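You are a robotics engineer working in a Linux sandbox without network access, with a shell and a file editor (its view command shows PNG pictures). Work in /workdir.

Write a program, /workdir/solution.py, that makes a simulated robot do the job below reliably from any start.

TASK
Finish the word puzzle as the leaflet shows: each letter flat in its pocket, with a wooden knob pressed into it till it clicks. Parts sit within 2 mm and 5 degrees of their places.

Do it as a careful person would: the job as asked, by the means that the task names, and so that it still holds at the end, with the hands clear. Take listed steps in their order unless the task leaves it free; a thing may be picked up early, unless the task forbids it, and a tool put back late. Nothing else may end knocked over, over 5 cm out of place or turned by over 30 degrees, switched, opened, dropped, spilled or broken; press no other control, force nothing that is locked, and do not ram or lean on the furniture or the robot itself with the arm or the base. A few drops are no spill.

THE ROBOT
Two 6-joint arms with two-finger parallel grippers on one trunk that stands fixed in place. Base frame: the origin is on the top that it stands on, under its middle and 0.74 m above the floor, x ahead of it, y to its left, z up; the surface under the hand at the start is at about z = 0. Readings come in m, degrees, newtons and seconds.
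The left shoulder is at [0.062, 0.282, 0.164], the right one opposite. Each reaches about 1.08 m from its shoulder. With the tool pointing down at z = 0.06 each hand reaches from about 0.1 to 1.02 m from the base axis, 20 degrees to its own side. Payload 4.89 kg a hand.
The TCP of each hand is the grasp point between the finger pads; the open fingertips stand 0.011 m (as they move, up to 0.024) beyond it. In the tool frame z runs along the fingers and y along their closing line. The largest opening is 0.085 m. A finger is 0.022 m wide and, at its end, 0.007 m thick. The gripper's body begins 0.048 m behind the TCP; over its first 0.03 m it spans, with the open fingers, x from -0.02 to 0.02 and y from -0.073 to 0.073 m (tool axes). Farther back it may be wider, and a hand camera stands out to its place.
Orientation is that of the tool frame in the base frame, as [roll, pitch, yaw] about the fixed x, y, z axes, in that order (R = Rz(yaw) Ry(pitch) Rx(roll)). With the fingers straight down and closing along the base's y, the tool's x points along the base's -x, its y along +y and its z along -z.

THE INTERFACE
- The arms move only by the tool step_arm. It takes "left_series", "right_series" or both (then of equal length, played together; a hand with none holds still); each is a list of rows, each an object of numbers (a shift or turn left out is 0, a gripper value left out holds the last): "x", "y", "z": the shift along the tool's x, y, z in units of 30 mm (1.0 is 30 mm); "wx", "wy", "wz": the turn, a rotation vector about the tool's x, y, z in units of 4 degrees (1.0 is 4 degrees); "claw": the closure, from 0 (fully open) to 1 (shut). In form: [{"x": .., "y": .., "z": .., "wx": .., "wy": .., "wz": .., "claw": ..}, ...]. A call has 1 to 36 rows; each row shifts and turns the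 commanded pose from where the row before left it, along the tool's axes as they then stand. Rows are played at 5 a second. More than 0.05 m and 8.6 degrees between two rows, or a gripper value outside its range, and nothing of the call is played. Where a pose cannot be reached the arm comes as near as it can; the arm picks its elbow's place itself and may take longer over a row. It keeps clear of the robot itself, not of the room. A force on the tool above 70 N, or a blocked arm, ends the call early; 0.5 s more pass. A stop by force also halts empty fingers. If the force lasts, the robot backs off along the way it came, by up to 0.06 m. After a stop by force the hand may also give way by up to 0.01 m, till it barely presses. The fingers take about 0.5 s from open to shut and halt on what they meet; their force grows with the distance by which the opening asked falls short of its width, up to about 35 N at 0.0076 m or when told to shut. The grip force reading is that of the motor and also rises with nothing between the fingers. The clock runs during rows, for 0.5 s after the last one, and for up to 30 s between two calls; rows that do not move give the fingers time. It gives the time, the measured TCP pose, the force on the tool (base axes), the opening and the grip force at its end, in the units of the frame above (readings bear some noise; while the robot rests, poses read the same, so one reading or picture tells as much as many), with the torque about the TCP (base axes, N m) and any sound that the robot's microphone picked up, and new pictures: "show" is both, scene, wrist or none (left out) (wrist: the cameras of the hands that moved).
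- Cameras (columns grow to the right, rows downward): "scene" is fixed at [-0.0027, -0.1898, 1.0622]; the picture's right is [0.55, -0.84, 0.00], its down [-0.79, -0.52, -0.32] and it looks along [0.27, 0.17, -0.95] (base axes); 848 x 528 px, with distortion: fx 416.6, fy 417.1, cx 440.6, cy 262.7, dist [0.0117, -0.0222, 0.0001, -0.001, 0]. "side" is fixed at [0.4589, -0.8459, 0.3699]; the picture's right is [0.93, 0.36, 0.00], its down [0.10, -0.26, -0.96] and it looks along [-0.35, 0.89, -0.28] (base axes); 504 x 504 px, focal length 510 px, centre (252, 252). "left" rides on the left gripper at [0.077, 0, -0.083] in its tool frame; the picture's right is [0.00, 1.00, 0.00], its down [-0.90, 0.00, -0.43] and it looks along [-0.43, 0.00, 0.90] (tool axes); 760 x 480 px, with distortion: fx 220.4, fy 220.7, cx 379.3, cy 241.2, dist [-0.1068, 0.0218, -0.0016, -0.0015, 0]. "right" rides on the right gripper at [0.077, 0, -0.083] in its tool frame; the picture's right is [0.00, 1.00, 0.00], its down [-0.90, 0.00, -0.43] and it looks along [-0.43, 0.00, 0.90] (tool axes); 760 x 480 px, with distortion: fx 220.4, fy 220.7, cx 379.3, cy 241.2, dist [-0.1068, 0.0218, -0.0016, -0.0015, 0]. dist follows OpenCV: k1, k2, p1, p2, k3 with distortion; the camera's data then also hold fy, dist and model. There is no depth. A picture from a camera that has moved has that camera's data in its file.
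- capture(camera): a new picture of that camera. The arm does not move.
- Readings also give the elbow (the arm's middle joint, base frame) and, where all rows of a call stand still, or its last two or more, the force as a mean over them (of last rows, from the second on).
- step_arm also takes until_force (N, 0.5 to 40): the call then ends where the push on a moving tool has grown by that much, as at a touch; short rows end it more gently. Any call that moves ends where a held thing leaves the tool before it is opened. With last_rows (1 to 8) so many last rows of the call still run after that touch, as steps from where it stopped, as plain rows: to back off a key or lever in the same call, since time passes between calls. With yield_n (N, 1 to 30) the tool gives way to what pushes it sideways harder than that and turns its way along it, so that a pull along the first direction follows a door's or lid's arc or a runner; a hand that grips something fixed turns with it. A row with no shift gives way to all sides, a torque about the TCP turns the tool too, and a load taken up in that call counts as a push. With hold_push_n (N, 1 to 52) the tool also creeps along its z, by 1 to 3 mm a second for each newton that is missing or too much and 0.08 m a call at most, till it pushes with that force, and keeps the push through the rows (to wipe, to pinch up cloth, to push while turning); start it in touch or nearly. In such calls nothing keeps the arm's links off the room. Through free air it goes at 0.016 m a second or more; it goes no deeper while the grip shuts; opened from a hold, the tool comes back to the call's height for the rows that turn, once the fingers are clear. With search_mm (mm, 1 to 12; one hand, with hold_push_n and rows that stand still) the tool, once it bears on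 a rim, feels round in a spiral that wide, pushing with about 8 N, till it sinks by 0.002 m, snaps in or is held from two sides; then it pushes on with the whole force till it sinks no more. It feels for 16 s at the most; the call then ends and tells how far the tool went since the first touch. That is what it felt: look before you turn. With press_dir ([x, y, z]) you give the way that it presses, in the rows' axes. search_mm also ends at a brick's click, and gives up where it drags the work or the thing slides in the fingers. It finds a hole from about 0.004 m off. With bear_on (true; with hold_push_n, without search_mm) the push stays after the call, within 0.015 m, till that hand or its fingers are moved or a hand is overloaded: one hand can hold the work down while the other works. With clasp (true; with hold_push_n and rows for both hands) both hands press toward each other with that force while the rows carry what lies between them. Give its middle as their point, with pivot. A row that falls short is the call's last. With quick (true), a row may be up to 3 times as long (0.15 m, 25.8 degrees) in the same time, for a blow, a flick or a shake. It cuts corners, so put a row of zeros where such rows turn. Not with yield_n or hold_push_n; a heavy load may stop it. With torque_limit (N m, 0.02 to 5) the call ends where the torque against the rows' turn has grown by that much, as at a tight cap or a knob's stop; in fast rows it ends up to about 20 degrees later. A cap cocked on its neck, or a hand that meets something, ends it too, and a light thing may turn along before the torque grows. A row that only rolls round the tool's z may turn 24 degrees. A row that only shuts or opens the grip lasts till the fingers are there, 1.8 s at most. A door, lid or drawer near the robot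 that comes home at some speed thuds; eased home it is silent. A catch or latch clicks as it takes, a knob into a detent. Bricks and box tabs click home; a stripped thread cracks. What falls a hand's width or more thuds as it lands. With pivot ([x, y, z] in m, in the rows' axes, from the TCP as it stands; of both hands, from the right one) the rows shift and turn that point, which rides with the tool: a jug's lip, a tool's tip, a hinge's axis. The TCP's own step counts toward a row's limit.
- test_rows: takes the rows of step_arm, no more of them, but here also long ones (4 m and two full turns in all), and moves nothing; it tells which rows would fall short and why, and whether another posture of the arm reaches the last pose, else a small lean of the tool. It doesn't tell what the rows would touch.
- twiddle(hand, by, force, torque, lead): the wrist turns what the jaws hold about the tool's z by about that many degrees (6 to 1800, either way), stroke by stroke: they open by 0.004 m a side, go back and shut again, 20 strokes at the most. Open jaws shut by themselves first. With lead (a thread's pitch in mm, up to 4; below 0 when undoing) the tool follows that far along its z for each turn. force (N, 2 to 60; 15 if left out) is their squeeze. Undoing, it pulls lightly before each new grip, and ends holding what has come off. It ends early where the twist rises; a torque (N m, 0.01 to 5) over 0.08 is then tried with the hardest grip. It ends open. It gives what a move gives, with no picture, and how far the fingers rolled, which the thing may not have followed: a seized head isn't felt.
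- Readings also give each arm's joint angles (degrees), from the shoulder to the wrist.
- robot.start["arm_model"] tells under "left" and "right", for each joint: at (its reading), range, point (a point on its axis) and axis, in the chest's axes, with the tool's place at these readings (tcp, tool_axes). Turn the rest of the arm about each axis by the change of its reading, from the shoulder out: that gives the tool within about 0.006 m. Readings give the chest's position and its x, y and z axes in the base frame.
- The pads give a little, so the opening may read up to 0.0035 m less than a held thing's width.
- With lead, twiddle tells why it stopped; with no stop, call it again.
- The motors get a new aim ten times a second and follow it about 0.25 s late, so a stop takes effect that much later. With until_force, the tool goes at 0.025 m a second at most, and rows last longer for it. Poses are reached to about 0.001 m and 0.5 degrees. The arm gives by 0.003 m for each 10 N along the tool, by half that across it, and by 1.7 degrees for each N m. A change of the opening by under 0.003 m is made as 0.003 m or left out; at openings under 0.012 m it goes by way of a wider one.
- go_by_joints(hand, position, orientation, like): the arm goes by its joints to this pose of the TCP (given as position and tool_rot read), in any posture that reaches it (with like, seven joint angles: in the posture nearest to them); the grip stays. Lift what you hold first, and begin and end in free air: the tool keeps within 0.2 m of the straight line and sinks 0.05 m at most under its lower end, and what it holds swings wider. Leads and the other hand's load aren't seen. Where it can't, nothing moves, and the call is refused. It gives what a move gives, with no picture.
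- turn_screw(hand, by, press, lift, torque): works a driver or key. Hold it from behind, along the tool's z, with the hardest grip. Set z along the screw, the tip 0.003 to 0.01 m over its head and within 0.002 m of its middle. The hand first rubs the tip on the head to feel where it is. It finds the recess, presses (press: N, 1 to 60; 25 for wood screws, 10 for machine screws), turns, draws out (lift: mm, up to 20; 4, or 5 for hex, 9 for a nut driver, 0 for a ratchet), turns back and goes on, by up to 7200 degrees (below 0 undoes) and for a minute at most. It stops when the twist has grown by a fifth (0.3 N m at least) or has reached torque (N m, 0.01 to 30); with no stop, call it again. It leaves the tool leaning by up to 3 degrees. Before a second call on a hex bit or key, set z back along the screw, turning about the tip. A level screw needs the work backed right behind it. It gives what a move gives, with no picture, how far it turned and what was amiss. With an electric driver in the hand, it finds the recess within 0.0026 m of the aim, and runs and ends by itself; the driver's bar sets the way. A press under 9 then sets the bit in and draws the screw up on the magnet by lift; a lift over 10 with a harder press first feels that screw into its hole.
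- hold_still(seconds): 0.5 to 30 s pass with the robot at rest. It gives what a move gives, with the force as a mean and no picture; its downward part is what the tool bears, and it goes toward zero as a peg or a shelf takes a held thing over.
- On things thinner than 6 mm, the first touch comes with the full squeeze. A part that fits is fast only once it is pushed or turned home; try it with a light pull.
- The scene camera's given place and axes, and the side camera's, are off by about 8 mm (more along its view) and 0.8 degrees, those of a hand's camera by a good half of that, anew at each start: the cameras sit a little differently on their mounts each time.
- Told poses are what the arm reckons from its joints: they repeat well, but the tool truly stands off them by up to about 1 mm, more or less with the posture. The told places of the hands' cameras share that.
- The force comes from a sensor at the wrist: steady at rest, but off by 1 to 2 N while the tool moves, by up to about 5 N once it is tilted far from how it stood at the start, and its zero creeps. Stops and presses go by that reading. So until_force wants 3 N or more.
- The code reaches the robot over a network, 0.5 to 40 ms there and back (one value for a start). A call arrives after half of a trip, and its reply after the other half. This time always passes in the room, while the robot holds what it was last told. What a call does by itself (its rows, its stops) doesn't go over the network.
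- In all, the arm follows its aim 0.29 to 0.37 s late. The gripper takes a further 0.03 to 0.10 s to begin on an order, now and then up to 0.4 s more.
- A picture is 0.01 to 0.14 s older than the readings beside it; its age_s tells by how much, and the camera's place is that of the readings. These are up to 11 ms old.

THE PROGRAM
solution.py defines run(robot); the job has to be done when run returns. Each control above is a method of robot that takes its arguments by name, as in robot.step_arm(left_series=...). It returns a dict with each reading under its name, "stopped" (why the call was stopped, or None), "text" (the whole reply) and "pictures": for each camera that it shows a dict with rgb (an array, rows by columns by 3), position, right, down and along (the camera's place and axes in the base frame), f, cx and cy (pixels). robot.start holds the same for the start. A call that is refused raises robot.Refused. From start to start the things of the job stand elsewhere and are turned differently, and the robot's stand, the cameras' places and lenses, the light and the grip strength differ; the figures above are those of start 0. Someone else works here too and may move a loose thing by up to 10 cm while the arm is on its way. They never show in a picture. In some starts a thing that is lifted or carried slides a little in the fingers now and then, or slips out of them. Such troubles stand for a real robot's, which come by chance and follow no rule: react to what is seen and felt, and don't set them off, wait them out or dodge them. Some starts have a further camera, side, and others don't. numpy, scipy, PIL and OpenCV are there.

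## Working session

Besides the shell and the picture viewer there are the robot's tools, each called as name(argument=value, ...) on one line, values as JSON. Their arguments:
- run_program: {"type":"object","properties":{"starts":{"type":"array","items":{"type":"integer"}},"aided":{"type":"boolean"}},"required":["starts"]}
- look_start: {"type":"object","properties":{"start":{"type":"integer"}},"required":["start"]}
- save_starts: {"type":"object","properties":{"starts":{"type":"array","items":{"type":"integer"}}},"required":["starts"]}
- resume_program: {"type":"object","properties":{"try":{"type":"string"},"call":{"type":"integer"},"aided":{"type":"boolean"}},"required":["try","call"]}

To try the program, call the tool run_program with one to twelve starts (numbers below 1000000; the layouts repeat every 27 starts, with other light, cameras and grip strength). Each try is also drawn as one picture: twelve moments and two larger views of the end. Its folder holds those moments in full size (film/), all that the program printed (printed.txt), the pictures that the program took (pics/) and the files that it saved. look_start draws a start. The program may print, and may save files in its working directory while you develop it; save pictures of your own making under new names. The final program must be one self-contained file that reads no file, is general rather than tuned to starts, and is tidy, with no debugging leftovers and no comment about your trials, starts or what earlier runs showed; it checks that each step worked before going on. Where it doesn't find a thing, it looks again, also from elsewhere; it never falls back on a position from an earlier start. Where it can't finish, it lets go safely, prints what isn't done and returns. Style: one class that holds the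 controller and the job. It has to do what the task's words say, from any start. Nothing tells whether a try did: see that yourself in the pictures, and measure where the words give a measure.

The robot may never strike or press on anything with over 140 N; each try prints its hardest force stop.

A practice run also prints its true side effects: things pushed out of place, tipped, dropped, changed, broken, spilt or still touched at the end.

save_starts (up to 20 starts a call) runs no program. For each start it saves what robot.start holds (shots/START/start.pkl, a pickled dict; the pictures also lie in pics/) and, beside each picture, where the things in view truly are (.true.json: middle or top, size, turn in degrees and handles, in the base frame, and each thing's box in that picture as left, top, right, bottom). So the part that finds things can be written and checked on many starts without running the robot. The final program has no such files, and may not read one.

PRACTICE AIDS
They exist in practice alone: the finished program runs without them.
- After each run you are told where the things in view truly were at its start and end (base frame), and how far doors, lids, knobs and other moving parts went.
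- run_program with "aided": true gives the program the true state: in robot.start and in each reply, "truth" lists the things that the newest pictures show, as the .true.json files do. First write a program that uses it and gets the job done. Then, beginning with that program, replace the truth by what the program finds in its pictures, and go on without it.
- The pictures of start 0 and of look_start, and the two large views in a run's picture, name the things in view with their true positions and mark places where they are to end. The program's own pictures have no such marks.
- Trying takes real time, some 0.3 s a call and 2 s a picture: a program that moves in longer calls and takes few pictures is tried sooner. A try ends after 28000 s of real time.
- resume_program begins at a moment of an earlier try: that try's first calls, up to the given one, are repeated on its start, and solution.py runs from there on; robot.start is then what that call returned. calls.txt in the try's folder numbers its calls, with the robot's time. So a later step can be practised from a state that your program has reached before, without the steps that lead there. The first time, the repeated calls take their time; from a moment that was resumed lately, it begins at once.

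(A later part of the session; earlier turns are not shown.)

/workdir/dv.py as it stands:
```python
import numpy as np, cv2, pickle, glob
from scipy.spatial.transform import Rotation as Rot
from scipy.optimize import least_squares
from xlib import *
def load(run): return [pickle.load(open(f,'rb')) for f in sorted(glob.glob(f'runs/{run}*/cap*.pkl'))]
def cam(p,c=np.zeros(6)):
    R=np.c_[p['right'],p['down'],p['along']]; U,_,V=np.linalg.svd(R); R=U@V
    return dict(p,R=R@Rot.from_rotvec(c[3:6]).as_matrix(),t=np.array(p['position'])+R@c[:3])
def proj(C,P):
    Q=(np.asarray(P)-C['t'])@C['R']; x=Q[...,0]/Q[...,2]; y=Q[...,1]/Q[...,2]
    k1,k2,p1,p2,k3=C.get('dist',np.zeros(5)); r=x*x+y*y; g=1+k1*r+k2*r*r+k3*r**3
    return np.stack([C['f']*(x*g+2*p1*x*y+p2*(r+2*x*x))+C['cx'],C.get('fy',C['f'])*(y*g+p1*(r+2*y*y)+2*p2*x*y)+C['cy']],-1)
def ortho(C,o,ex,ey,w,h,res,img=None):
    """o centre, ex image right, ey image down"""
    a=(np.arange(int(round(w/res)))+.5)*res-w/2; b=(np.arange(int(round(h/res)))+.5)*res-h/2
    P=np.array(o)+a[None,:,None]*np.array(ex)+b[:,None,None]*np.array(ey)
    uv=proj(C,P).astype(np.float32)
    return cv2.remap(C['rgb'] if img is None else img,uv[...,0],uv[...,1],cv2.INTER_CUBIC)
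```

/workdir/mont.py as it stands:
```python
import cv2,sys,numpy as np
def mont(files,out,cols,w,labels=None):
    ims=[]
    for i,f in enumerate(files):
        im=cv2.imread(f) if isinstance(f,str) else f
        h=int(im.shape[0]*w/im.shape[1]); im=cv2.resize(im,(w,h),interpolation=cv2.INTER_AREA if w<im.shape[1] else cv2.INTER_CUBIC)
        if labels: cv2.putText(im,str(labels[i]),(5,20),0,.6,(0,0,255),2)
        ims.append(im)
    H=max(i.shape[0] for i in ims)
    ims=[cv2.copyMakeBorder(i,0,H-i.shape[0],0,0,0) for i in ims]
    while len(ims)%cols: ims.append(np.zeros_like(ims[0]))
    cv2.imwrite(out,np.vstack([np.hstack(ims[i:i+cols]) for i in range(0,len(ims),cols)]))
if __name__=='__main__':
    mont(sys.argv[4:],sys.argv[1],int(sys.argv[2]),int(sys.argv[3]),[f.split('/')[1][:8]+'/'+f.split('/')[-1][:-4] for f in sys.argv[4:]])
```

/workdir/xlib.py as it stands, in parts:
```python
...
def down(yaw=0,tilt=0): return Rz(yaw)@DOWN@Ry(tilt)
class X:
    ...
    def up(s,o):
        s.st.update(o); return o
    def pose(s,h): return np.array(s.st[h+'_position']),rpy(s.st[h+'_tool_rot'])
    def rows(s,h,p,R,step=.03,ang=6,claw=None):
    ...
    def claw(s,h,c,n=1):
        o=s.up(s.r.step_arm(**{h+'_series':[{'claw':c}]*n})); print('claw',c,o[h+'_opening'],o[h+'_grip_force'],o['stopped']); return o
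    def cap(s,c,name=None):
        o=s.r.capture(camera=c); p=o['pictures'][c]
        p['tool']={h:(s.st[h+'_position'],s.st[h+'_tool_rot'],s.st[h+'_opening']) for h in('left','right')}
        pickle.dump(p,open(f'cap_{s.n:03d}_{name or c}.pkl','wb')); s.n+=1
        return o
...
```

```bash
cd /workdir; head -c 6500 runs/006*/printed.txt | cut -c1-190
```

```text
right -> [ 0.33 -0.1   0.25] err mm [-0.1 -0.5 -0.1] deg 0.14 F [0.4, 0.4, -0.2] q [31.1, -11.8, 0.0, 114.8, 103.3, 90.0, 31.1] t 2.3
right -> [ 0.28 -0.1   0.06] err mm [-0.3  0.4 -0.1] deg 0.1 F [-0.1, -0.3, 0.3] q [35.4, -0.4, 0.0, 137.4, 137.1, 90.1, 35.3] t 4.4
a [0.2797, -0.0996, 0.0599] [180.0, 0.1, -180.0] [-0.1, -0.3, 0.3] 0.0852 4.4 None
hold [0.2797, -0.0996, 0.0602] [180.0, 0.1, -180.0] [0.2, 0.0, 0.3] 0.0852 5.4 None
hold [0.2797, -0.0996, 0.0602] [180.0, 0.1, -180.0] [-0.1, -0.1, 0.4] 0.0852 6.5 None
zero [0.2797, -0.0996, 0.0602] [180.0, 0.1, -180.0] [0.1, -0.1, 0.3] 0.0852 7.3 None
zero [0.2797, -0.0996, 0.0602] [180.0, 0.1, -180.0] [0.2, 0.0, 0.3] 0.0852 8.2 None
zero [0.2797, -0.0996, 0.0602] [180.0, 0.1, -180.0] [0.1, 0.0, 0.4] 0.0852 9.1 None
zero [0.2797, -0.0996, 0.0602] [180.0, 0.1, -180.0] [0.1, 0.0, 0.3] 0.0852 9.9 None
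y+.3mm [0.2797, -0.0996, 0.0602] [180.0, 0.1, -180.0] [0.2, 0.0, 0.3] 0.0852 10.8 None
y+.3mm [0.28, -0.0987, 0.0605] [180.0, 0.1, -180.0] [0.0, 0.1, 0.5] 0.0852 11.7 None
y+.3mm [0.2799, -0.0987, 0.0604] [180.0, 0.1, -180.0] [0.1, -0.2, 0.6] 0.0852 12.6 None
y+.3mm [0.2799, -0.0987, 0.0604] [180.0, 0.1, -180.0] [0.1, -0.2, 0.4] 0.0852 13.4 None
y-1mm [0.2797, -0.0997, 0.0603] [180.0, 0.1, -180.0] [0.3, -0.3, 0.5] 0.0852 14.3 None
y-1mm [0.2802, -0.1009, 0.0601] [179.9, 0.1, -180.0] [0.3, -0.1, 0.6] 0.0852 15.2 None
y-1mm [0.2798, -0.1018, 0.0602] [180.0, 0.1, -180.0] [0.5, 0.0, 0.4] 0.0852 16.1 None
x+1mm,still [0.2787, -0.1017, 0.0602] [180.0, 0.1, -180.0] [0.4, 0.1, 0.3] 0.0852 17.4 None
x+1mm,still [0.2778, -0.1011, 0.0601] [180.0, 0.1, -180.0] [0.3, 0.2, 0.0] 0.0852 18.6 None
x+1mm,still [0.2764, -0.1018, 0.0603] [180.0, 0.1, -180.0] [0.2, 0.4, 0.1] 0.0852 19.9 None
z-10mm/z+10 [0.2766, -0.1017, 0.0605] [180.0, 0.1, -180.0] [0.1, 0.1, 0.4] 0.0852 21.4 None
z-10mm/z+10 [0.2766, -0.1016, 0.0606] [180.0, 0.1, -180.0] [0.2, 0.0, 0.3] 0.0852 22.9 None
z-10mm/z+10 [0.2766, -0.1017, 0.0607] [180.0, 0.1, -180.0] [0.2, 0.3, 0.3] 0.0852 24.3 None
claw [0.2766, -0.1017, 0.0606] [180.0, 0.1, -180.0] [0.3, 0.3, 0.3] 0.0 25.8 None
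right -> [ 0.2766 -0.1017  0.07  ] err mm [-0.1  0.   0. ] deg 0.0 F [0.3, 0.1, -0.2] q [35.4, -2.3, 0.0, 137.2, 135.0, 90.0, 35.3] t 26.7
right -> [ 0.28 -0.1   0.07] err mm [ 0.3  0.2 -0.3] deg 0.0 F [0.0, -0.1, 0.1] q [35.3, -1.7, 0.0, 136.7, 135.0, 90.0, 35.2] t 27.6
touch [0.2804, -0.1003, 0.0243] [180.0, 0.1, -180.0] [0.5, 0.2, 0.9] 0.0 31.6 stopped in row 17 (right hand): the force on the tool changed by as much as was asked; the commanded pose now li
  then [0.2804, -0.1003, 0.0243] [180.0, 0.1, -180.0] [0.3, 0.1, 0.7] 0.0 32.6 None
zero [0.2804, -0.1003, 0.0243] [180.0, 0.1, -180.0] [0.3, 0.2, 0.5] 0.0 33.5 None
 up.3 [0.2804, -0.1003, 0.0243] [180.0, 0.1, -180.0] [0.3, -0.1, 0.5] 0.0 34.3 None
 up.3 [0.2804, -0.1003, 0.0243] [180.0, 0.1, -180.0] [0.5, 0.1, 0.4] 0.0 35.2 None
 up.3 [0.2803, -0.1001, 0.0251] [180.0, 0.1, -180.0] [0.3, 0.2, 0.8] 0.0 36.1 None
right -> [ 0.2803 -0.1001  0.07  ] err mm [-0.3 -0.4  0.1] deg 0.42 F [0.1, 0.0, -0.3] q [35.2, -1.8, 0.0, 136.5, 134.5, 89.9, 35.1] t 37.2
right -> [0.265 0.225 0.07 ] err mm [ 1.3  0.8 -0.1] deg 0.32 F [0.0, -0.3, 0.1] q [61.0, 33.1, 0.0, 89.0, 122.2, 90.3, -28.9] t 40.8
touch [0.2661, 0.2259, 0.0355] [-179.7, 0.1, -90.2] [-0.2, -0.1, 1.5] 0.0 44.1 stopped in row 13 (right hand): the force on the tool changed by as much as was asked; the commanded pose now l
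  then [0.2661, 0.2259, 0.0355] [-179.7, 0.1, -90.2] [0.2, -0.2, 0.7] 0.0 45.1 None
zero [0.2661, 0.2259, 0.0355] [-179.7, 0.1, -90.2] [-0.1, -0.2, 0.7] 0.0 46.0 None
 up.3 [0.2661, 0.2259, 0.0355] [-179.7, 0.1, -90.2] [0.1, -0.1, 0.6] 0.0 46.8 None
 up.3 [0.2661, 0.2259, 0.0365] [-179.7, 0.1, -90.2] [0.1, 0.0, 0.5] 0.0 47.7 None
 up.3 [0.2661, 0.2259, 0.0365] [-179.7, 0.1, -90.2] [0.1, -0.3, 0.3] 0.0 48.6 None
right -> [0.2661 0.2259 0.07  ] err mm [-0.3 -0.3 -0.3] deg 0.0 F [0.0, 0.2, -0.3] q [61.0, 33.1, 0.0, 89.1, 122.4, 90.2, -28.8] t 49.7
right -> [0.27 0.3  0.07] err mm [ -3.  -49.8  -0.7] deg 0.3 F [-0.1, -0.3, -0.2] q [61.7, 35.9, 0.0, 84.2, 120.1, 89.8, -28.1] t 50.8
touch [0.2671, 0.2505, 0.0355] [179.8, 0.1, -90.2] [0.5, 0.5, 1.2] 0.0 54.1 stopped in row 14 (right hand): the force on the tool changed by as much as was asked; the commanded pose now lies
  then [0.2671, 0.2505, 0.0355] [179.8, 0.2, -90.2] [0.3, 0.6, 0.7] 0.0 55.1 None
zero [0.2671, 0.2505, 0.0355] [179.8, 0.2, -90.2] [0.3, 0.1, 0.6] 0.0 56.0 None
 up.3 [0.2671, 0.2505, 0.0355] [179.8, 0.2, -90.2] [0.3, 0.2, 0.6] 0.0 56.9 None
 up.3 [0.2671, 0.2505, 0.0355] [179.8, 0.2, -90.2] [0.2, 0.0, 0.6] 0.0 57.7 None
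 up.3 [0.267, 0.2505, 0.0365] [179.8, 0.2, -90.2] [0.3, 0.1, 0.2] 0.0 58.6 None
right -> [0.267  0.2505 0.07  ] err mm [ 0.  -0.2 -1.2] deg 0.0 F [0.2, 0.1, -0.2] q [61.7, 35.9, 0.0, 84.3, 120.3, 89.8, -28.1] t 59.7
right -> [0.385 0.21  0.07 ] err mm [0.4 0.6 0.3] deg 0.17 F [-0.2, 0.1, 0.2] q [51.8, 36.9, 0.0, 82.4, 119.1, 90.0, 51.7] t 63.4
touch [0.3852, 0.2103, 0.0415] [-179.9, 0.0, -179.9] [-0.1, 0.2, 1.1] 0.0 66.3 stopped in row 12 (right hand): the force on the tool changed by as much as was asked; the commanded pose now l
  then [0.3852, 0.2103, 0.0415] [-179.9, 0.0, -179.9] [-0.2, 0.1, 0.7] 0.0 67.3 None
zero [0.3852, 0.2103, 0.0415] [-179.9, 0.0, -179.9] [-0.4, 0.1, 0.4] 0.0 68.2 None
 up.3 [0.3852, 0.2103, 0.0415] [-179.9, 0.0, -179.9] [-0.3, 0.2, 0.5] 0.0 69.0 None
 up.3 [0.3853, 0.2102, 0.0423] [-179.9, 0.0, -179.9] [-0.2, 0.1, 0.2] 0.0 69.9 None
 up.3 [0.3853, 0.2102, 0.0425] [-179.9, 0.0, -179.9] [0.0, 0.1, -0.1] 0.0 70.8 None
right -> [0.3853 0.2102 0.07  ] err mm [ 0.   0.  -0.4] deg 0.0 F [0.0, 0.1, 0.0] q [51.8, 36.9, 0.0, 82.5, 119.3, 90.1, 51.7] t 71.7
right -> [ 0.342 -0.     0.07 ] err mm [ 0.6 -0.5  0.3] deg 0.1 F [-0.1, 0.5, 0.1] q [40.7, 13.5, 0.0, 119.1, 132.6, 90.0, 40.6] t 73.9
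touch [0.3428, -0.0002, 0.0353] [-179.9, 0.0, -179.9] [0.0, 0.0, 1.0] 0.0 77.2 stopped in row 14 (right hand): the force on the tool changed by as much as was asked; the commanded pose now l
  then [0.3428, -0.0002, 0.0354] [-179.9, 0.0, -179.9] [0.2, 0.3, 1.1] 0.0 78.3 None
zero [0.3428, -0.0002, 0.0354] [-179.9, 0.0, -179.9] [0.0, 0.2, 0.4] 0.0 79.1 None
 up.3 [0.3428, -0.0
```

```bash
cd /workdir; tail -c +6500 runs/006*/printed.txt | sed "s/'truth'.*//" | cut -c1-700 | tail -n +5; python3 -c "
import pickle,glob
from mont import mont
fs=sorted(glob.glob('runs/006_start1/cap*.pkl'))
mont([pickle.load(open(f,'rb'))['rgb'][:,:,::-1].copy() for f in fs],'v/a.png',2,900)"
```

```text
right -> [ 0.28 -0.1   0.06] err mm [-0.4  0.2  0.3] deg 0.14 F [0.1, 0.5, 0.0] q [35.4, -0.4, 0.0, 137.4, 137.1, 90.0, 35.3] t 84.3
touch [0.2797, -0.0999, 0.0243] [-179.9, 0.0, -179.9] [-0.3, 0.2, 1.1] 0.0 87.7 stopped in row 14 (right hand): the force on the tool changed by as much as was asked; the commanded pose now lies on the row's line, as far along as the tool got
time_s: 87.7

push [0.2797, -0.0999, 0.0243] [-179.9, 0.0, -179.9] [-4.6, -3.3, 21.3] 0.0 89.3 None
time_s: 89.3

zero [0.2797, -0.0999, 0.0243] [-179.9, 0.0, -179.9] [-4.6, -3.4, 21.4] 0.0 91.0 None
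right -> [ 0.28 -0.1   0.1 ] err mm [-0.6  0.  -7. ] deg 0.14 F [0.3, 0.0, -0.2] q [35.4, -4.8, 0.0, 134.9, 130.1, 90.1, 35.3] t 92.3
claw 0 0.0852 0.0 None
claw 0.2 0.0684 0.0 None
claw 0.4 0.0512 0.1 None
claw 0.6 0.0343 0.2 None
claw 0.8 0.0173 0.0 None
claw 0.9 0.0089 0.0 None
{'stopped': None, 'text': "right hand would fall short: row 2 (row 2: the arm would meet the robot's body; short by 0.07 m and 0.0 degrees; no clear posture reaches the last pose from here)", 'right hand would fall short': "row 2 (row 2: the arm would meet the robot's body; short by 0.07 m and 0.0 degrees; no clear posture reaches the last pose from here)", 
{'stopped': None, 'text': 'every row is in reach', 'every row is in reach': '', 
{'stopped': None, 'text': 'right hand would fall short: row 1, 2 (row 1: joint 3 at its end (1 is at the shoulder); short by 0.267 m and 0.0 degrees; no clear posture reaches the last pose from here)', 'right hand would fall short': 'row 1, 2 (row 1: joint 3 at its end (1 is at the shoulder); short by 0.267 m and 0.0 degrees; no clear posture reaches the last pose from here)', 
{'stopped': None, 'text': "left hand would fall short: row 2 (row 2: the arm would meet the robot's body; short by 0.182 m and 0.0 degrees; no clear posture reaches the last pose from here; it does with the tool turned by [-11.0, 11.0, 0.0] degrees about the base axes)", 'left hand would fall short': "row 2 (row 2: the arm would meet the robot's body; short by 0.182 m and 0.0 degrees; no clear posture reaches the last pose from here; it does with the tool turned by [-11.0, 11.0, 0.0] degrees about the base axes)", 
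right -> [ 0.35 -0.1   0.2 ] err mm [-0.3 -0.2 -0.3] deg 0.41 F [-0.4, 0.0, -0.4] q [29.8, -7.4, 0.0, 118.8, 111.4, 90.1, 30.2] t 100.9
left -> [0.4  0.1  0.25] err mm [-1.1 -0.4  0.2] deg 0.26 F [-1.6, -0.5, -0.2] q [-4.1, -15.2, 0.0, 134.5, 112.5, 30.0, -98.0] t 105.2
```

View /workdir/v/a.png

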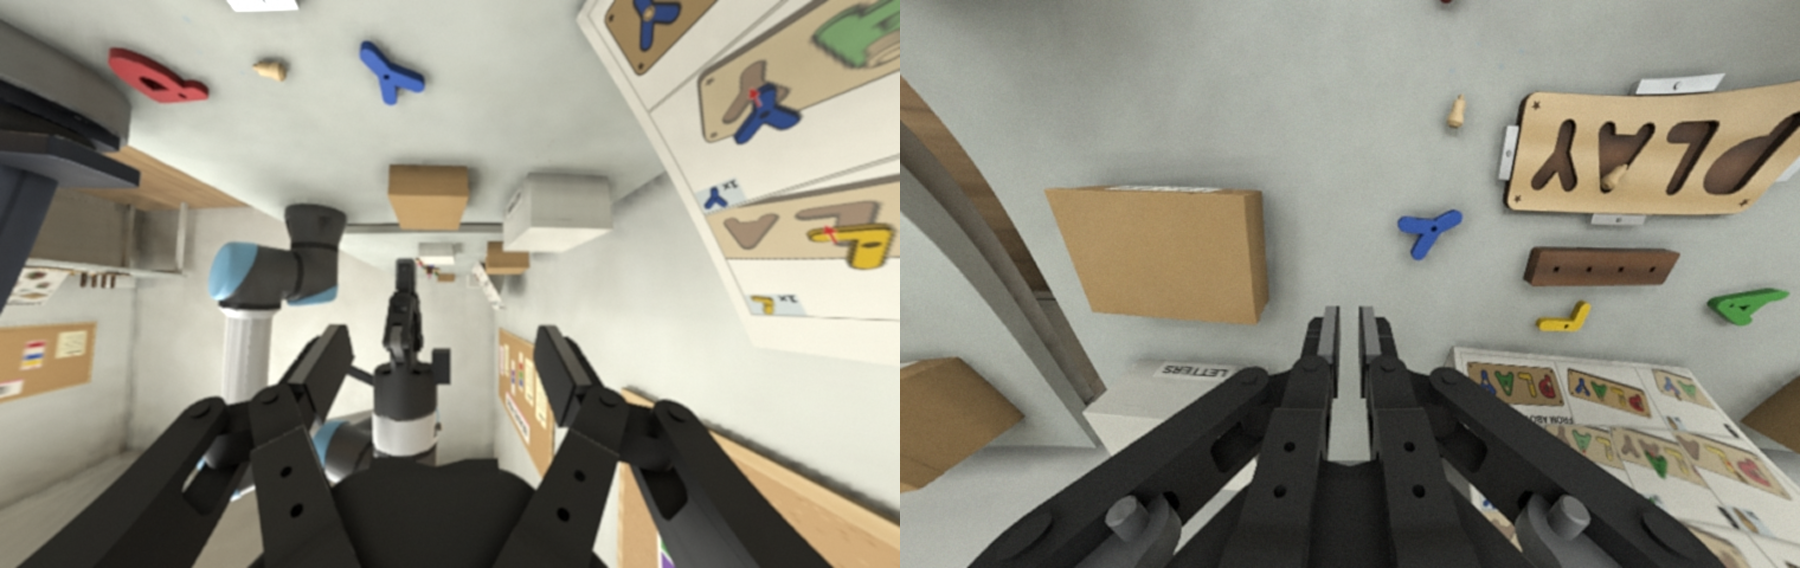

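```bash
cd /workdir; cat > g1.py <<'E'
from dv import *
from mont import mont
V=load('006')
def grid(im,n):
    im=im[:,:,::-1].copy()
    for k in range(0,max(im.shape),n):
        if k<im.shape[0]: im[k,::3]=(0,0,255)
        if k<im.shape[1]: im[::3,k]=(0,0,255)
    return im
t=[grid(ortho(cam(V[0]),[.35,-.1,.3],[1,0,0],[0,0,-1],.28,.28,.0004),50)]
for s in range(40):
    d=pickle.load(open(f'shots/{s}/start.pkl','rb'))
    print(s,d['pictures']['side']['position'] if 'side' in d['pictures'] else None,end=' ')
d=pickle.load(open('shots/0/start.pkl','rb'))
t.append(grid(ortho(cam(d['pictures']['side']),[-.1,0,.3],[1,0,0],[0,0,-1],.7,.7,.001),50))
d=pickle.load(open('shots/5/start.pkl','rb'))
t.append(grid(ortho(cam(d['pictures']['scene']),[-.1,0,.0],[1,0,0],[0,-1,0],.7,.7,.001),50))
mont(t,'v/a.png',3,660)
mont([f'shots/{s}/pics/000_side.png' for s in range(1,9)],'v/b.png',8,247)
a=cv2.imread('v/a.png');b=cv2.imread('v/b.png');cv2.imwrite('v/a.png',np.vstack([a[:,:b.shape[1]],b]))
E
python3 g1.py
```

```text
0 [ 0.4589 -0.8459  0.3699] 1 [-0.6916 -0.5317  0.3882] 2 [-0.14   -0.1439  1.4003] 3 [ 0.2809 -0.6913  0.4173] 4 [ 0.1666 -0.6524  0.3189] 5 [-0.4639 -0.4321  0.4976] 6 [ 0.0375 -0.7135  0.5236] 7 [ 0.5301 -0.715   0.4688] 8 [ 0.0916 -0.5963  0.4112] 9 [ 0.3326 -0.8554  0.4349] 10 [ 0.025  -0.5361  0.4191] 11 [-0.4669 -0.4376  0.3502] 12 [ 0.5567 -1.1128  0.4842] 13 [ 0.1607 -0.6148  0.4647] 14 [ 0.3938 -0.7241  0.3189] 15 [ 0.2329 -1.0592  0.3826] 16 [ 0.1699 -0.6337  0.3141] 17 [ 0.1811 -0.7079  0.491 ] 18 [ 0.1791 -0.5444  0.4975] 19 [0.1638 0.8752 0.438 ] 20 [ 0.0423 -0.633   0.6814] 21 [ 0.2529 -0.7446  0.4415] 22 [-0.1154  0.9485  0.9232] 23 [-0.4896  1.107   0.4939] 24 [ 0.22   -0.7156  0.4742] 25 [0.4876 1.0042 0.3378] 26 [0.5931 0.8731 0.3505] 27 [ 0.489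  -0.8896  0.3379] 28 [-0.803  -0.4316  0.373 ] 29 [ 0.534  -0.6652  0.5566] 30 [ 0.5536 -0.658   0.3748] 31 [0.1345 0.9883 0.3664] 32 [ 0.1876 -0.66    0.5357] 33 [0.1949 0.9503 0.411 ] 34 [ 0.5521 -0.8295  0.3446] 35 [-0.405  -0.3255  0.4214] 36 [0.4009 0.8236 0.398 ] 37 [-0.2158 -0.2035  0.7932] 38 [ 0.5778 -0.5958  0.3927] 39 [ 0.5596 -1.1701  0.4482] 
```

View /workdir/v/a.png

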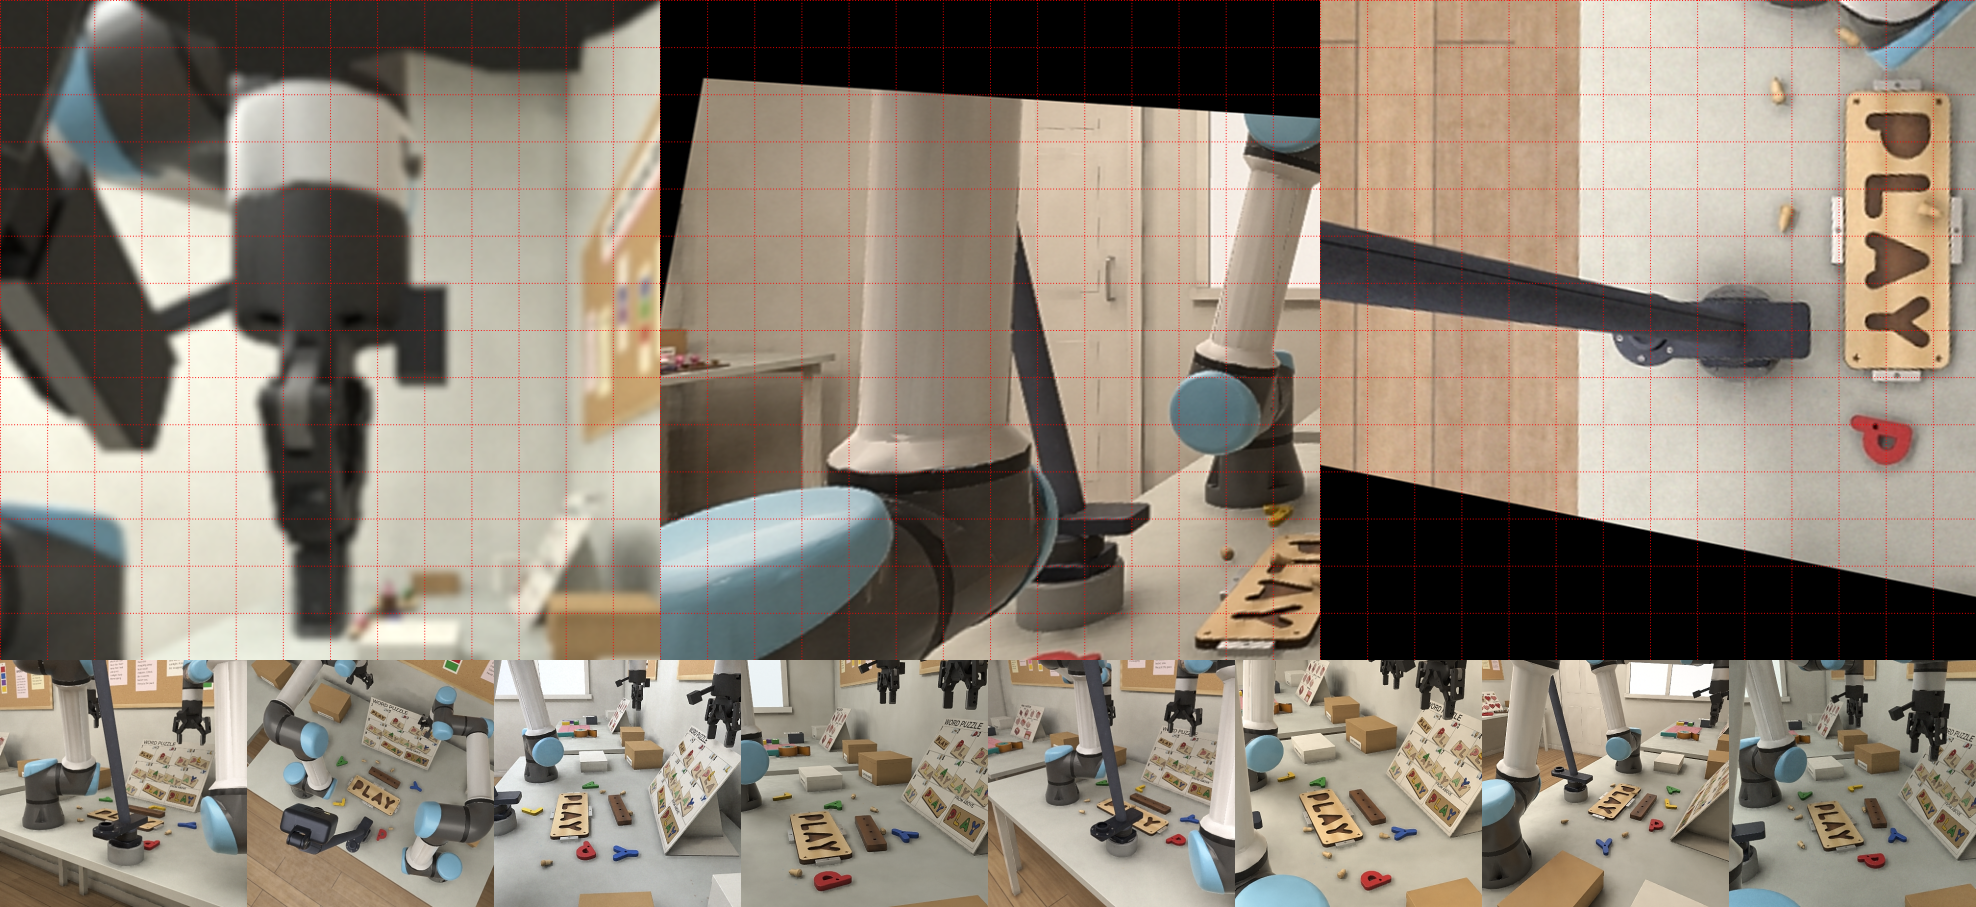

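```bash
cd /workdir
cat >> xlib.py <<'E'
    def start(s):
        s.cmd={h:s.pose(h) for h in('left','right')}
    def mv(s,h,p,R=None,step=.03,ang=6,claw=None,still=0,**k):
        p0,R0=s.cmd[h]; R=R0 if R is None else R; p=np.array(p,float)
        old=s.pose; s.pose=lambda h:(p0,R0); rows=s.rows(h,p,R,step,ang,claw)+[{}]*still; s.pose=old
        for i in range(0,len(rows),36):
            o=s.up(s.r.step_arm(**{h+'_series':rows[i:i+36]},**k))
            if o['stopped']: break
        q,Q=s.pose(h); s.cmd[h]=(p,R)
        if o['stopped']:
            u=(p-p0)/np.linalg.norm(p-p0); s.cmd[h]=(p0+u*((q-p0)@u),R)
        s.say(h,o,'err',np.round((q-p)*1e3,1))
        return o
    def say(s,h,o,*a):
        ex={k:v for k,v in o.items() if not k.startswith(('left','right','chest')) and k not in('text','truth','pictures','time_s','stopped')}
        print(h,o[h+'_position'],o[h+'_tool_rot'],*a,'F',o[h+'_wrist_force'],'T',o[h+'_torque'],'w',o[h+'_opening'],o[h+'_grip_force'],(o['stopped'] or '')[:110],ex or '')
    def tr(s,name,near):
        t=[t for t in s.r.capture(camera='scene')['truth'] if t['name']==name]
        t=min(t,key=lambda t:np.linalg.norm(np.array(t['centre'][:2])-near[:2])); print('   TRUE',name,t['centre'],t['yaw'],t['tilt'])
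E
cat > body.py <<'E'
def run(robot):
    x=X(robot); x.start(); h='right'
    x.mv('left',[.42,.50,.30])
    a=np.radians(-152+.5);ex=np.array([np.cos(a),np.sin(a),0]);ey=np.array([-np.sin(a),np.cos(a),0])
    o=np.array([.342,-.01,0])+ex*-.0006+ey*-.0008
    g=o+ey*-.021
    yaw=-151.5-90+360-180
    R=down(yaw)
    x.mv(h,[.34,0,.2]); x.mv(h,g+[0,0,.06],R,claw=.65)
    x.mv(h,g+[0,0,.0243+.005],step=.01); x.claw(h,1); x.mv(h,g+[0,0,.07],step=.01); x.cap(h)
    R=down(yaw+61.5); t=np.array([.2658-.021,.21124-.0961,0])
    x.mv(h,t+[0,0,.07],R); x.mv(h,t+[0,0,.0243+.005+.0112+.002],step=.01); x.cap(h)
    x.mv(h,t+[0,0,.0243+.005+.003],step=.003,until_force=4)
    x.claw(h,.7); x.mv(h,t+[0,0,.07],step=.01); x.cap(h); x.tr('blue letter',t)
    x.claw(h,1); x.mv(h,t+[0.005,0,.05]); x.mv(h,t+[0.005,0,.03],step=.003,until_force=4); x.mv(h,t+[0,0,.10],claw=.65)
    # knob
    th=52; R=down(168.9-180,th); H=np.array([.239,.001,.0075]); G=np.array([-.011+.0047,0,.0243-.0047])
    x.mv(h,H-R@G+[0,0,.08],R); x.mv(h,H-R@G+[0,0,.02]); x.cap(h)
    x.mv(h,H-R@G,step=.005,until_force=4); x.cap(h); x.claw(h,1); x.cap(h)
    x.mv(h,H-R@G+[0,0,.1],step=.02); x.cap(h); x.tr('wooden knob',H)
    R=down(60,th+7-90); hole=np.array([.2658-.00015,.21124-.0961,.016])
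    x.mv(h,hole+[0,0,.023+.05]-R@G,R); x.mv(h,hole+[0,0,.023+.004]-R@G,step=.01); x.cap(h); x.tr('wooden knob',hole)
    Rl=down(-90,-20); x.mv('left',[.40,.3,.2],Rl); x.mv('left',[.38,.2,.10],down(-130,-20)); x.cap('left')
E
cat xlib.py body.py > solution.py
```

```text
(no output)
```

run_program(starts=[1], aided=true)

```text
start 1: the program ran to its end; ended at 43 s after 36 calls; force stops 0; side effects: puzzle p knob is still touched; picture: runs/007_start1/film.png
truly, at the start (base frame, m): red letter middle [0.113, -0.002, 0.006], turned 92.0 degrees; yellow letter middle [0.456, 0.186, 0.006], turned 177.0 degrees; green letter middle [0.445, 0.444, 0.006], turned 171.0 degrees; blue letter middle [0.342, -0.01, 0.006], turned -152.0 degrees; wooden knob middle [0.23, 0.002, 0.006], turned -126.0 degrees; wooden knob middle [0.154, 0.325, 0.006], turned -108.0 degrees; wooden knob middle [0.243, 0.166, 0.016], turned -32.0 degrees; wooden knob middle [0.271, 0.448, 0.006], turned -148.0 degrees; leaflet middle [0.629, 0.234, 0.133], turned -98.0 degrees; knob block middle [0.385, 0.21, 0.009], turned -90.0 degrees; white supply box middle [0.35, 0.71, 0.028], turned -87.0 degrees; puzzle board middle [0.265, 0.21, 0.006], turned -90.0 degrees; brown supply box middle [0.62, 0.73, 0.05], turned -85.0 degrees; brown supply box middle [0.36, -0.29, 0.028], turned -94.0 degrees
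truly, at the end (base frame, m): red letter middle [0.113, -0.002, 0.006], turned 92.0 degrees; yellow letter middle [0.456, 0.186, 0.006], turned 177.0 degrees; green letter middle [0.445, 0.444, 0.006], turned 171.0 degrees; blue letter middle [0.265, 0.114, 0.011], turned -91.0 degrees; wooden knob middle [0.264, 0.115, 0.034], turned -103.0 degrees; wooden knob middle [0.154, 0.325, 0.006], turned -108.0 degrees; wooden knob middle [0.243, 0.167, 0.016], turned -29.0 degrees; wooden knob middle [0.271, 0.448, 0.006], turned -148.0 degrees; knob block middle [0.385, 0.21, 0.009], turned -90.0 degrees; puzzle board middle [0.265, 0.21, 0.006], turned -90.0 degrees; leaflet middle [0.629, 0.234, 0.133], turned -98.0 degrees; brown supply box middle [0.36, -0.29, 0.028], turned -94.0 degrees
.7] F [0.1, 0.2, 0.3] T [-0.03, 0.03, 0.02] w 0.0156 41.8  
right [0.2442, 0.1148, 0.0396] [180.0, 0.1, -179.9] err [-0.6 -0.3  7.3] F [-0.3, -0.6, 0.9] T [0.0, -0.01, 0.0] w 0.0156 41.5 stopped in row 4 (right hand): the force on the tool changed by as much as was asked; the commanded pose now l {'stopped in row 4 (right hand)': "the force on the tool changed by as much as was asked; the commanded pose now lies on the row's line, as far along as the tool got"}
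claw 0.7 0.0252 0.0 None
right [0.2445, 0.1145, 0.0697] [180.0, 0.1, -179.9] err [-0.3 -0.6 -0.3] F [0.2, 0.2, -0.5] T [-0.04, 0.04, -0.01] w 0.0256 0.1  
   TRUE blue letter [0.265, 0.114, 0.011] -91.0 0
claw 1 0.0 29.9 None
right [0.2495, 0.1145, 0.0498] [180.0, 0.0, -179.9] err [-0.3 -0.6 -0.2] F [0.6, -0.1, 0.2] T [0.02, 0.1, 0.02] w 0.0 29.6  
right [0.2497, 0.1148, 0.0403] [180.0, 0.1, -179.9] err [-0.1 -0.3 10.3] F [0.3, 0.0, 1.1] T [0.0, 0.04, 0.03] w 0.0 31.8 stopped in row 6 (right hand): the force on the tool changed by as much as was asked; the commanded pose now l {'stopped in row 6 (right hand)': "the force on the tool changed by as much as was asked; the commanded pose now lies on the row's line, as far along as the tool got"}
right [0.2441, 0.1148, 0.1006] [179.9, 0.1, -179.9] err [-0.7 -0.3  0.6] F [0.3, 0.0, -0.4] T [-0.01, 0.06, -0.01] w 0.03 0.0  
right [0.2505, -0.0014, 0.1046] [179.8, -52.2, 168.9] err [ 0.2 -0.2  0.1] F [1.9, 0.4, 0.3] T [-0.05, 0.11, 0.09] w 0.03 0.0  
right [0.2498, -0.0017, 0.0442] [179.9, -52.3, 168.9] err [-0.5 -0.5 -0.3] F [1.7, -0.1, 0.2] T [-0.02, 0.11, 0.04] w 0.03 0.1  
right [0.2496, -0.0016, 0.0248] [179.8, -52.2, 168.9] err [-0.7 -0.4  0.3] F [1.9, 0.1, 0.4] T [-0.03, 0.1, 0.07] w 0.03 0.1  
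claw 1 0.0144 42.1 None
right [0.2499, -0.002, 0.1244] [179.8, -52.2, 168.9] err [-0.4 -0.8 -0.1] F [1.8, 0.0, -0.1] T [-0.02, 0.14, 0.03] w 0.0144 42.0  
   TRUE wooden knob [0.23, 0.002, 0.107] -123.0 83
right [0.257, 0.1011, 0.1032] [179.8, 31.2, -120.1] err [-0.9 -0.6  0.6] F [-0.7, 0.1, -0.6] T [0.05, -0.13, -0.05] w 0.0144 41.0  
right [0.2569, 0.1014, 0.057] [179.7, 31.1, -120.1] err [-1.  -0.3  0.4] F [-0.8, 0.3, -0.7] T [0.03, -0.13, -0.05] w 0.0144 42.1  
   TRUE wooden knob [0.264, 0.115, 0.034] -103.0 1
left [0.4001, 0.3002, 0.2006] [-179.8, 20.0, 90.2] err [0.1 0.2 0.6] F [-0.6, 0.3, 0.2] T [0.0, -0.09, 0.0] w 0.0852 0.2  
left [0.3798, 0.1995, 0.1001] [179.9, 19.9, 49.8] err [-0.2 -0.5  0.1] F [-0.4, 0.3, 0.9] T [0.01, -0.1, 0.03] w 0.0852 0.1
```

```bash
cd /workdir; cat runs/007*/printed.txt | cut -c1-220 | head -14; cat > vc.py <<'E'
import pickle,glob,sys
from mont import mont
fs=sorted(glob.glob(f'runs/{sys.argv[1]}*/cap*.pkl'))
a=[int(v) for v in sys.argv[2:6]] if len(sys.argv)>5 else [280,130,480,330]
mont([pickle.load(open(f,'rb'))['rgb'][a[1]:a[3],a[0]:a[2],::-1].copy() for f in fs],'v/a.png',5,380,list(range(len(fs))))
E
python3 vc.py 007
```

```text
left [0.4199, 0.4999, 0.3005] [180.0, 0.0, -180.0] err [-0.1 -0.1  0.5] F [-0.1, -0.3, 0.5] T [0.03, -0.03, 0.03] w 0.0852 0.0  
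right [0.3404, -0.0003, 0.1999] [179.9, 0.2, -180.0] err [ 0.4 -0.3 -0.1] F [0.3, 0.2, 0.1] T [-0.04, 0.07, 0.01] w 0.0852 0.1  
right [0.3323, 0.0098, 0.061] [-179.8, -0.1, 118.5] err [0.2 0.4 1. ] F [0.1, 0.0, 0.5] T [-0.01, 0.02, 0.03] w 0.0295 0.1  
right [0.332, 0.0093, 0.03] [-179.8, -0.1, 118.6] err [-0.1 -0.1  0.7] F [0.0, 0.1, 0.4] T [-0.01, 0.01, 0.03] w 0.0295 0.1  
claw 1 0.0156 42.1 None
right [0.3319, 0.0094, 0.0708] [-179.8, -0.1, 118.6] err [-0.2 -0.   0.8] F [0.2, -0.1, -0.7] T [0.01, 0.04, -0.02] w 0.0156 42.2  
right [0.2439, 0.1149, 0.0703] [180.0, 0.0, -179.8] err [-0.9 -0.2  0.3] F [0.4, -0.3, 0.0] T [0.03, 0.06, 0.02] w 0.0156 41.3  
right [0.2442, 0.1151, 0.0432] [180.0, 0.0, -179.9] err [-0.6 -0.   0.7] F [0.1, 0.2, 0.3] T [-0.03, 0.03, 0.02] w 0.0156 41.8  
right [0.2442, 0.1148, 0.0396] [180.0, 0.1, -179.9] err [-0.6 -0.3  7.3] F [-0.3, -0.6, 0.9] T [0.0, -0.01, 0.0] w 0.0156 41.5 stopped in row 4 (right hand): the force on the tool changed by as much as was asked; the com
claw 0.7 0.0252 0.0 None
right [0.2445, 0.1145, 0.0697] [180.0, 0.1, -179.9] err [-0.3 -0.6 -0.3] F [0.2, 0.2, -0.5] T [-0.04, 0.04, -0.01] w 0.0256 0.1  
   TRUE blue letter [0.265, 0.114, 0.011] -91.0 0
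claw 1 0.0 29.9 None
right [0.2495, 0.1145, 0.0498] [180.0, 0.0, -179.9] err [-0.3 -0.6 -0.2] F [0.6, -0.1, 0.2] T [0.02, 0.1, 0.02] w 0.0 29.6  
```

View /workdir/v/a.png

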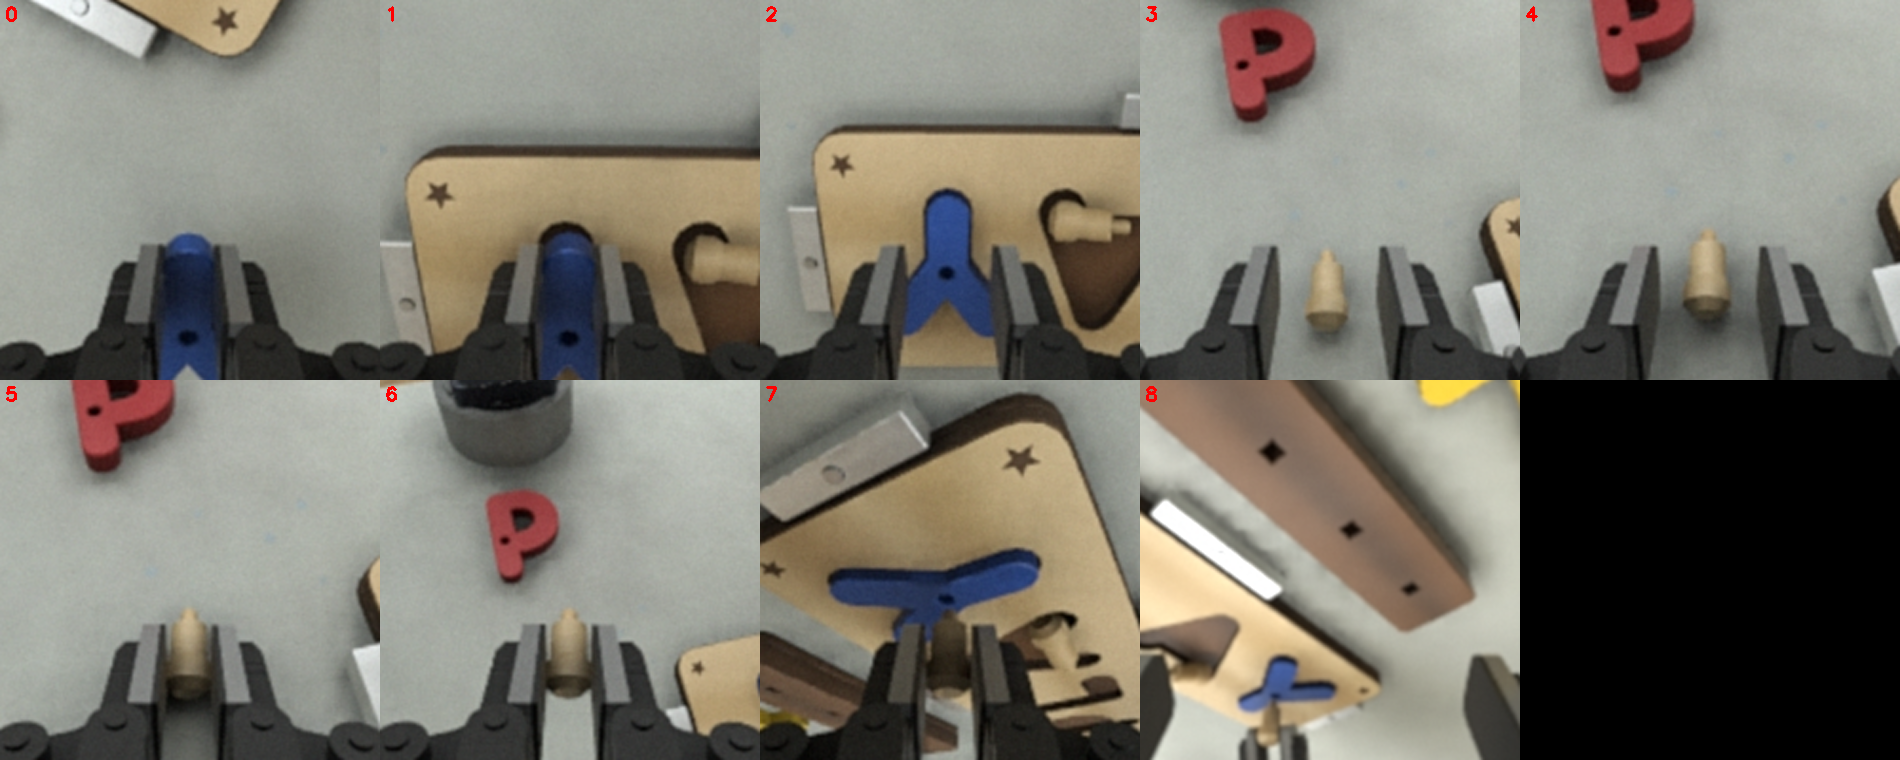

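```bash
cd /workdir; sed -i "s/'time_s','stopped')}/'time_s','stopped') and not k.startswith('stopped')}/; s/\[:110\]/[:60]/" xlib.py; cat > body.py <<'E'
def run(robot):
    x=X(robot); x.start(); h='right'
    p,R=x.pose(h); dn=R.T@[0,0,-1]
    x.mv(h,p+[0,0,-.012],step=.002,until_force=4); x.cap(h); x.tr('wooden knob',p)
    for f in (6,10,15,20,25,30,35,40):
        o=x.up(robot.step_arm(right_series=[{}]*5,hold_push_n=f,press_dir=list(dn))); x.say(h,o,f)
        if 'click' in o['text']: print(o['text'].split('left_')[0], o['text'].split('chest axes')[1]); break
    x.cap(h); x.cap('left'); x.tr('wooden knob',p)
    x.claw(h,.65); x.cap(h); x.tr('wooden knob',p)
E
cat xlib.py body.py > solution.py
```

```text
(no output)
```

resume_program(try="007_start1", call=36, aided=true)

```text
start 1: the program ran to its end; ended at 60 s after 17 calls; force stops 0; side effects: none; picture: runs/008_start1/film.png
truly, at the start (base frame, m): red letter middle [0.113, -0.002, 0.006], turned 92.0 degrees; yellow letter middle [0.456, 0.186, 0.006], turned 177.0 degrees; green letter middle [0.445, 0.444, 0.006], turned 171.0 degrees; blue letter middle [0.342, -0.01, 0.006], turned -152.0 degrees; wooden knob middle [0.23, 0.002, 0.006], turned -126.0 degrees; wooden knob middle [0.154, 0.325, 0.006], turned -108.0 degrees; wooden knob middle [0.243, 0.166, 0.016], turned -32.0 degrees; wooden knob middle [0.271, 0.448, 0.006], turned -148.0 degrees; leaflet middle [0.629, 0.234, 0.133], turned -98.0 degrees; knob block middle [0.385, 0.21, 0.009], turned -90.0 degrees; white supply box middle [0.35, 0.71, 0.028], turned -87.0 degrees; puzzle board middle [0.265, 0.21, 0.006], turned -90.0 degrees; brown supply box middle [0.62, 0.73, 0.05], turned -85.0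 degrees; brown supply box middle [0.36, -0.29, 0.028], turned -94.0 degrees
truly, at the end (base frame, m): red letter middle [0.113, -0.002, 0.006], turned 92.0 degrees; yellow letter middle [0.456, 0.186, 0.006], turned 177.0 degrees; green letter middle [0.445, 0.444, 0.006], turned 171.0 degrees; blue letter middle [0.265, 0.115, 0.011], turned -90.0 degrees; wooden knob middle [0.265, 0.115, 0.024], turned -104.0 degrees; wooden knob middle [0.154, 0.325, 0.006], turned -108.0 degrees; wooden knob middle [0.273, 0.179, 0.012], turned -159.0 degrees; wooden knob middle [0.271, 0.448, 0.006], turned -148.0 degrees; knob block middle [0.385, 0.21, 0.009], turned -90.0 degrees; puzzle board middle [0.265, 0.211, 0.006], turned -90.0 degrees; leaflet middle [0.629, 0.234, 0.133], turned -98.0 degrees; brown supply box middle [0.36, -0.29, 0.028], turned -94.0 degrees
right [0.2573, 0.1015, 0.0515] [179.7, 31.1, -120.2] err [0.2 0.  6.3] F [-0.9, -0.2, -0.5] T [0.05, -0.14, -0.05] w 0.0144 41.3 stopped in row 5 (right hand): the force on the tool changed 
   TRUE wooden knob [0.264, 0.114, 0.029] -103.0 1
right [0.2574, 0.1016, 0.0512] [179.8, 31.4, -120.1] 6 F [-1.3, -1.1, 6.3] T [0.14, -0.17, -0.03] w 0.0144 41.8  
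right [0.2571, 0.1016, 0.0506] [179.8, 31.5, -120.1] 10 F [-1.6, -1.6, 8.5] T [0.14, -0.13, -0.01] w 0.0144 41.7  
right [0.2576, 0.1019, 0.049] [179.7, 32.0, -120.1] 15 F [-1.4, -0.2, 13.8] T [0.23, -0.18, -0.01] w 0.0144 42.1  
right [0.2577, 0.1017, 0.0462] [179.7, 32.3, -120.1] 20 F [-2.2, -1.2, 18.7] T [0.27, -0.23, -0.01] w 0.0144 42.2  {'heard': 'snap'}
right [0.2578, 0.1018, 0.0424] [179.7, 32.4, -120.1] 25 F [-2.6, -1.7, 24.1] T [0.28, -0.21, -0.02] w 0.0144 41.7  
right [0.2578, 0.1017, 0.0423] [179.6, 32.6, -120.1] 30 F [-3.0, -2.6, 28.8] T [0.33, -0.19, 0.0] w 0.0144 41.6  
right [0.2579, 0.1017, 0.0422] [179.6, 32.8, -120.1] 35 F [-3.8, -3.8, 35.1] T [0.34, -0.17, 0.01] w 0.0144 41.6  
right [0.258, 0.1018, 0.0421] [179.5, 33.0, -120.1] 40 F [-4.1, -4.5, 39.7] T [0.37, -0.13, 0.05] w 0.0144 41.6  
   TRUE wooden knob [0.265, 0.115, 0.024] -104.0 0
claw 0.65 0.03 0.1 None
   TRUE wooden knob [0.265, 0.115, 0.024] -104.0 0
```

```bash
cd /workdir; cat > body.py <<'E'
def run(robot):
    x=X(robot); x.start(); h='right'
    p,R=x.pose(h); dn=R.T@[0,0,-1]
    p=p+[.0007,0,0]
    fw=np.array([np.cos(np.radians(60)),np.sin(np.radians(60)),0]); sd=np.array([-fw[1],fw[0],0])
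    for d,n in ((fw,'fw'),(sd,'sd')):
      for o in (-3,-2,-1,0,1,2,3):
        q=p+d*o*1e-3; print(n,o,end=' ')
        old=x.say; x.say=lambda *a:None
        x.mv(h,q+[0,0,-.002]); x.say=old; x.mv(h,q+[0,0,-.012],step=.002,until_force=3)
        x.say=lambda *a:None; x.mv(h,q+[0,0,-.002]); x.say=old
    x.mv(h,p); x.mv(h,p+[0,0,-.012],step=.002,until_force=4); x.tr('wooden knob',p)
    o=x.up(robot.step_arm(right_series=[{}]*8,hold_push_n=7,press_dir=list(dn))); x.say(h,o);x.tr('wooden knob',p)
    x.claw(h,.65); x.tr('wooden knob',p); x.start(); x.mv(h,p+[0,0,.05]); x.tr('wooden knob',p)
    t=np.array([.2658,.1151,0]); x.mv(h,t+[0,0,.085],down(60),claw=1); x.cap(h)
    x.mv(h,t+[0,0,.05],step=.002,until_force=4); x.tr('wooden knob',p)
    for f in (6,9,12,15,18,21,25,35):
        o=x.up(robot.step_arm(right_series=[{}]*4,hold_push_n=f)); x.say(h,o,f)
    x.tr('wooden knob',p)
E
cat xlib.py body.py > solution.py
```

```text
(no output)
```

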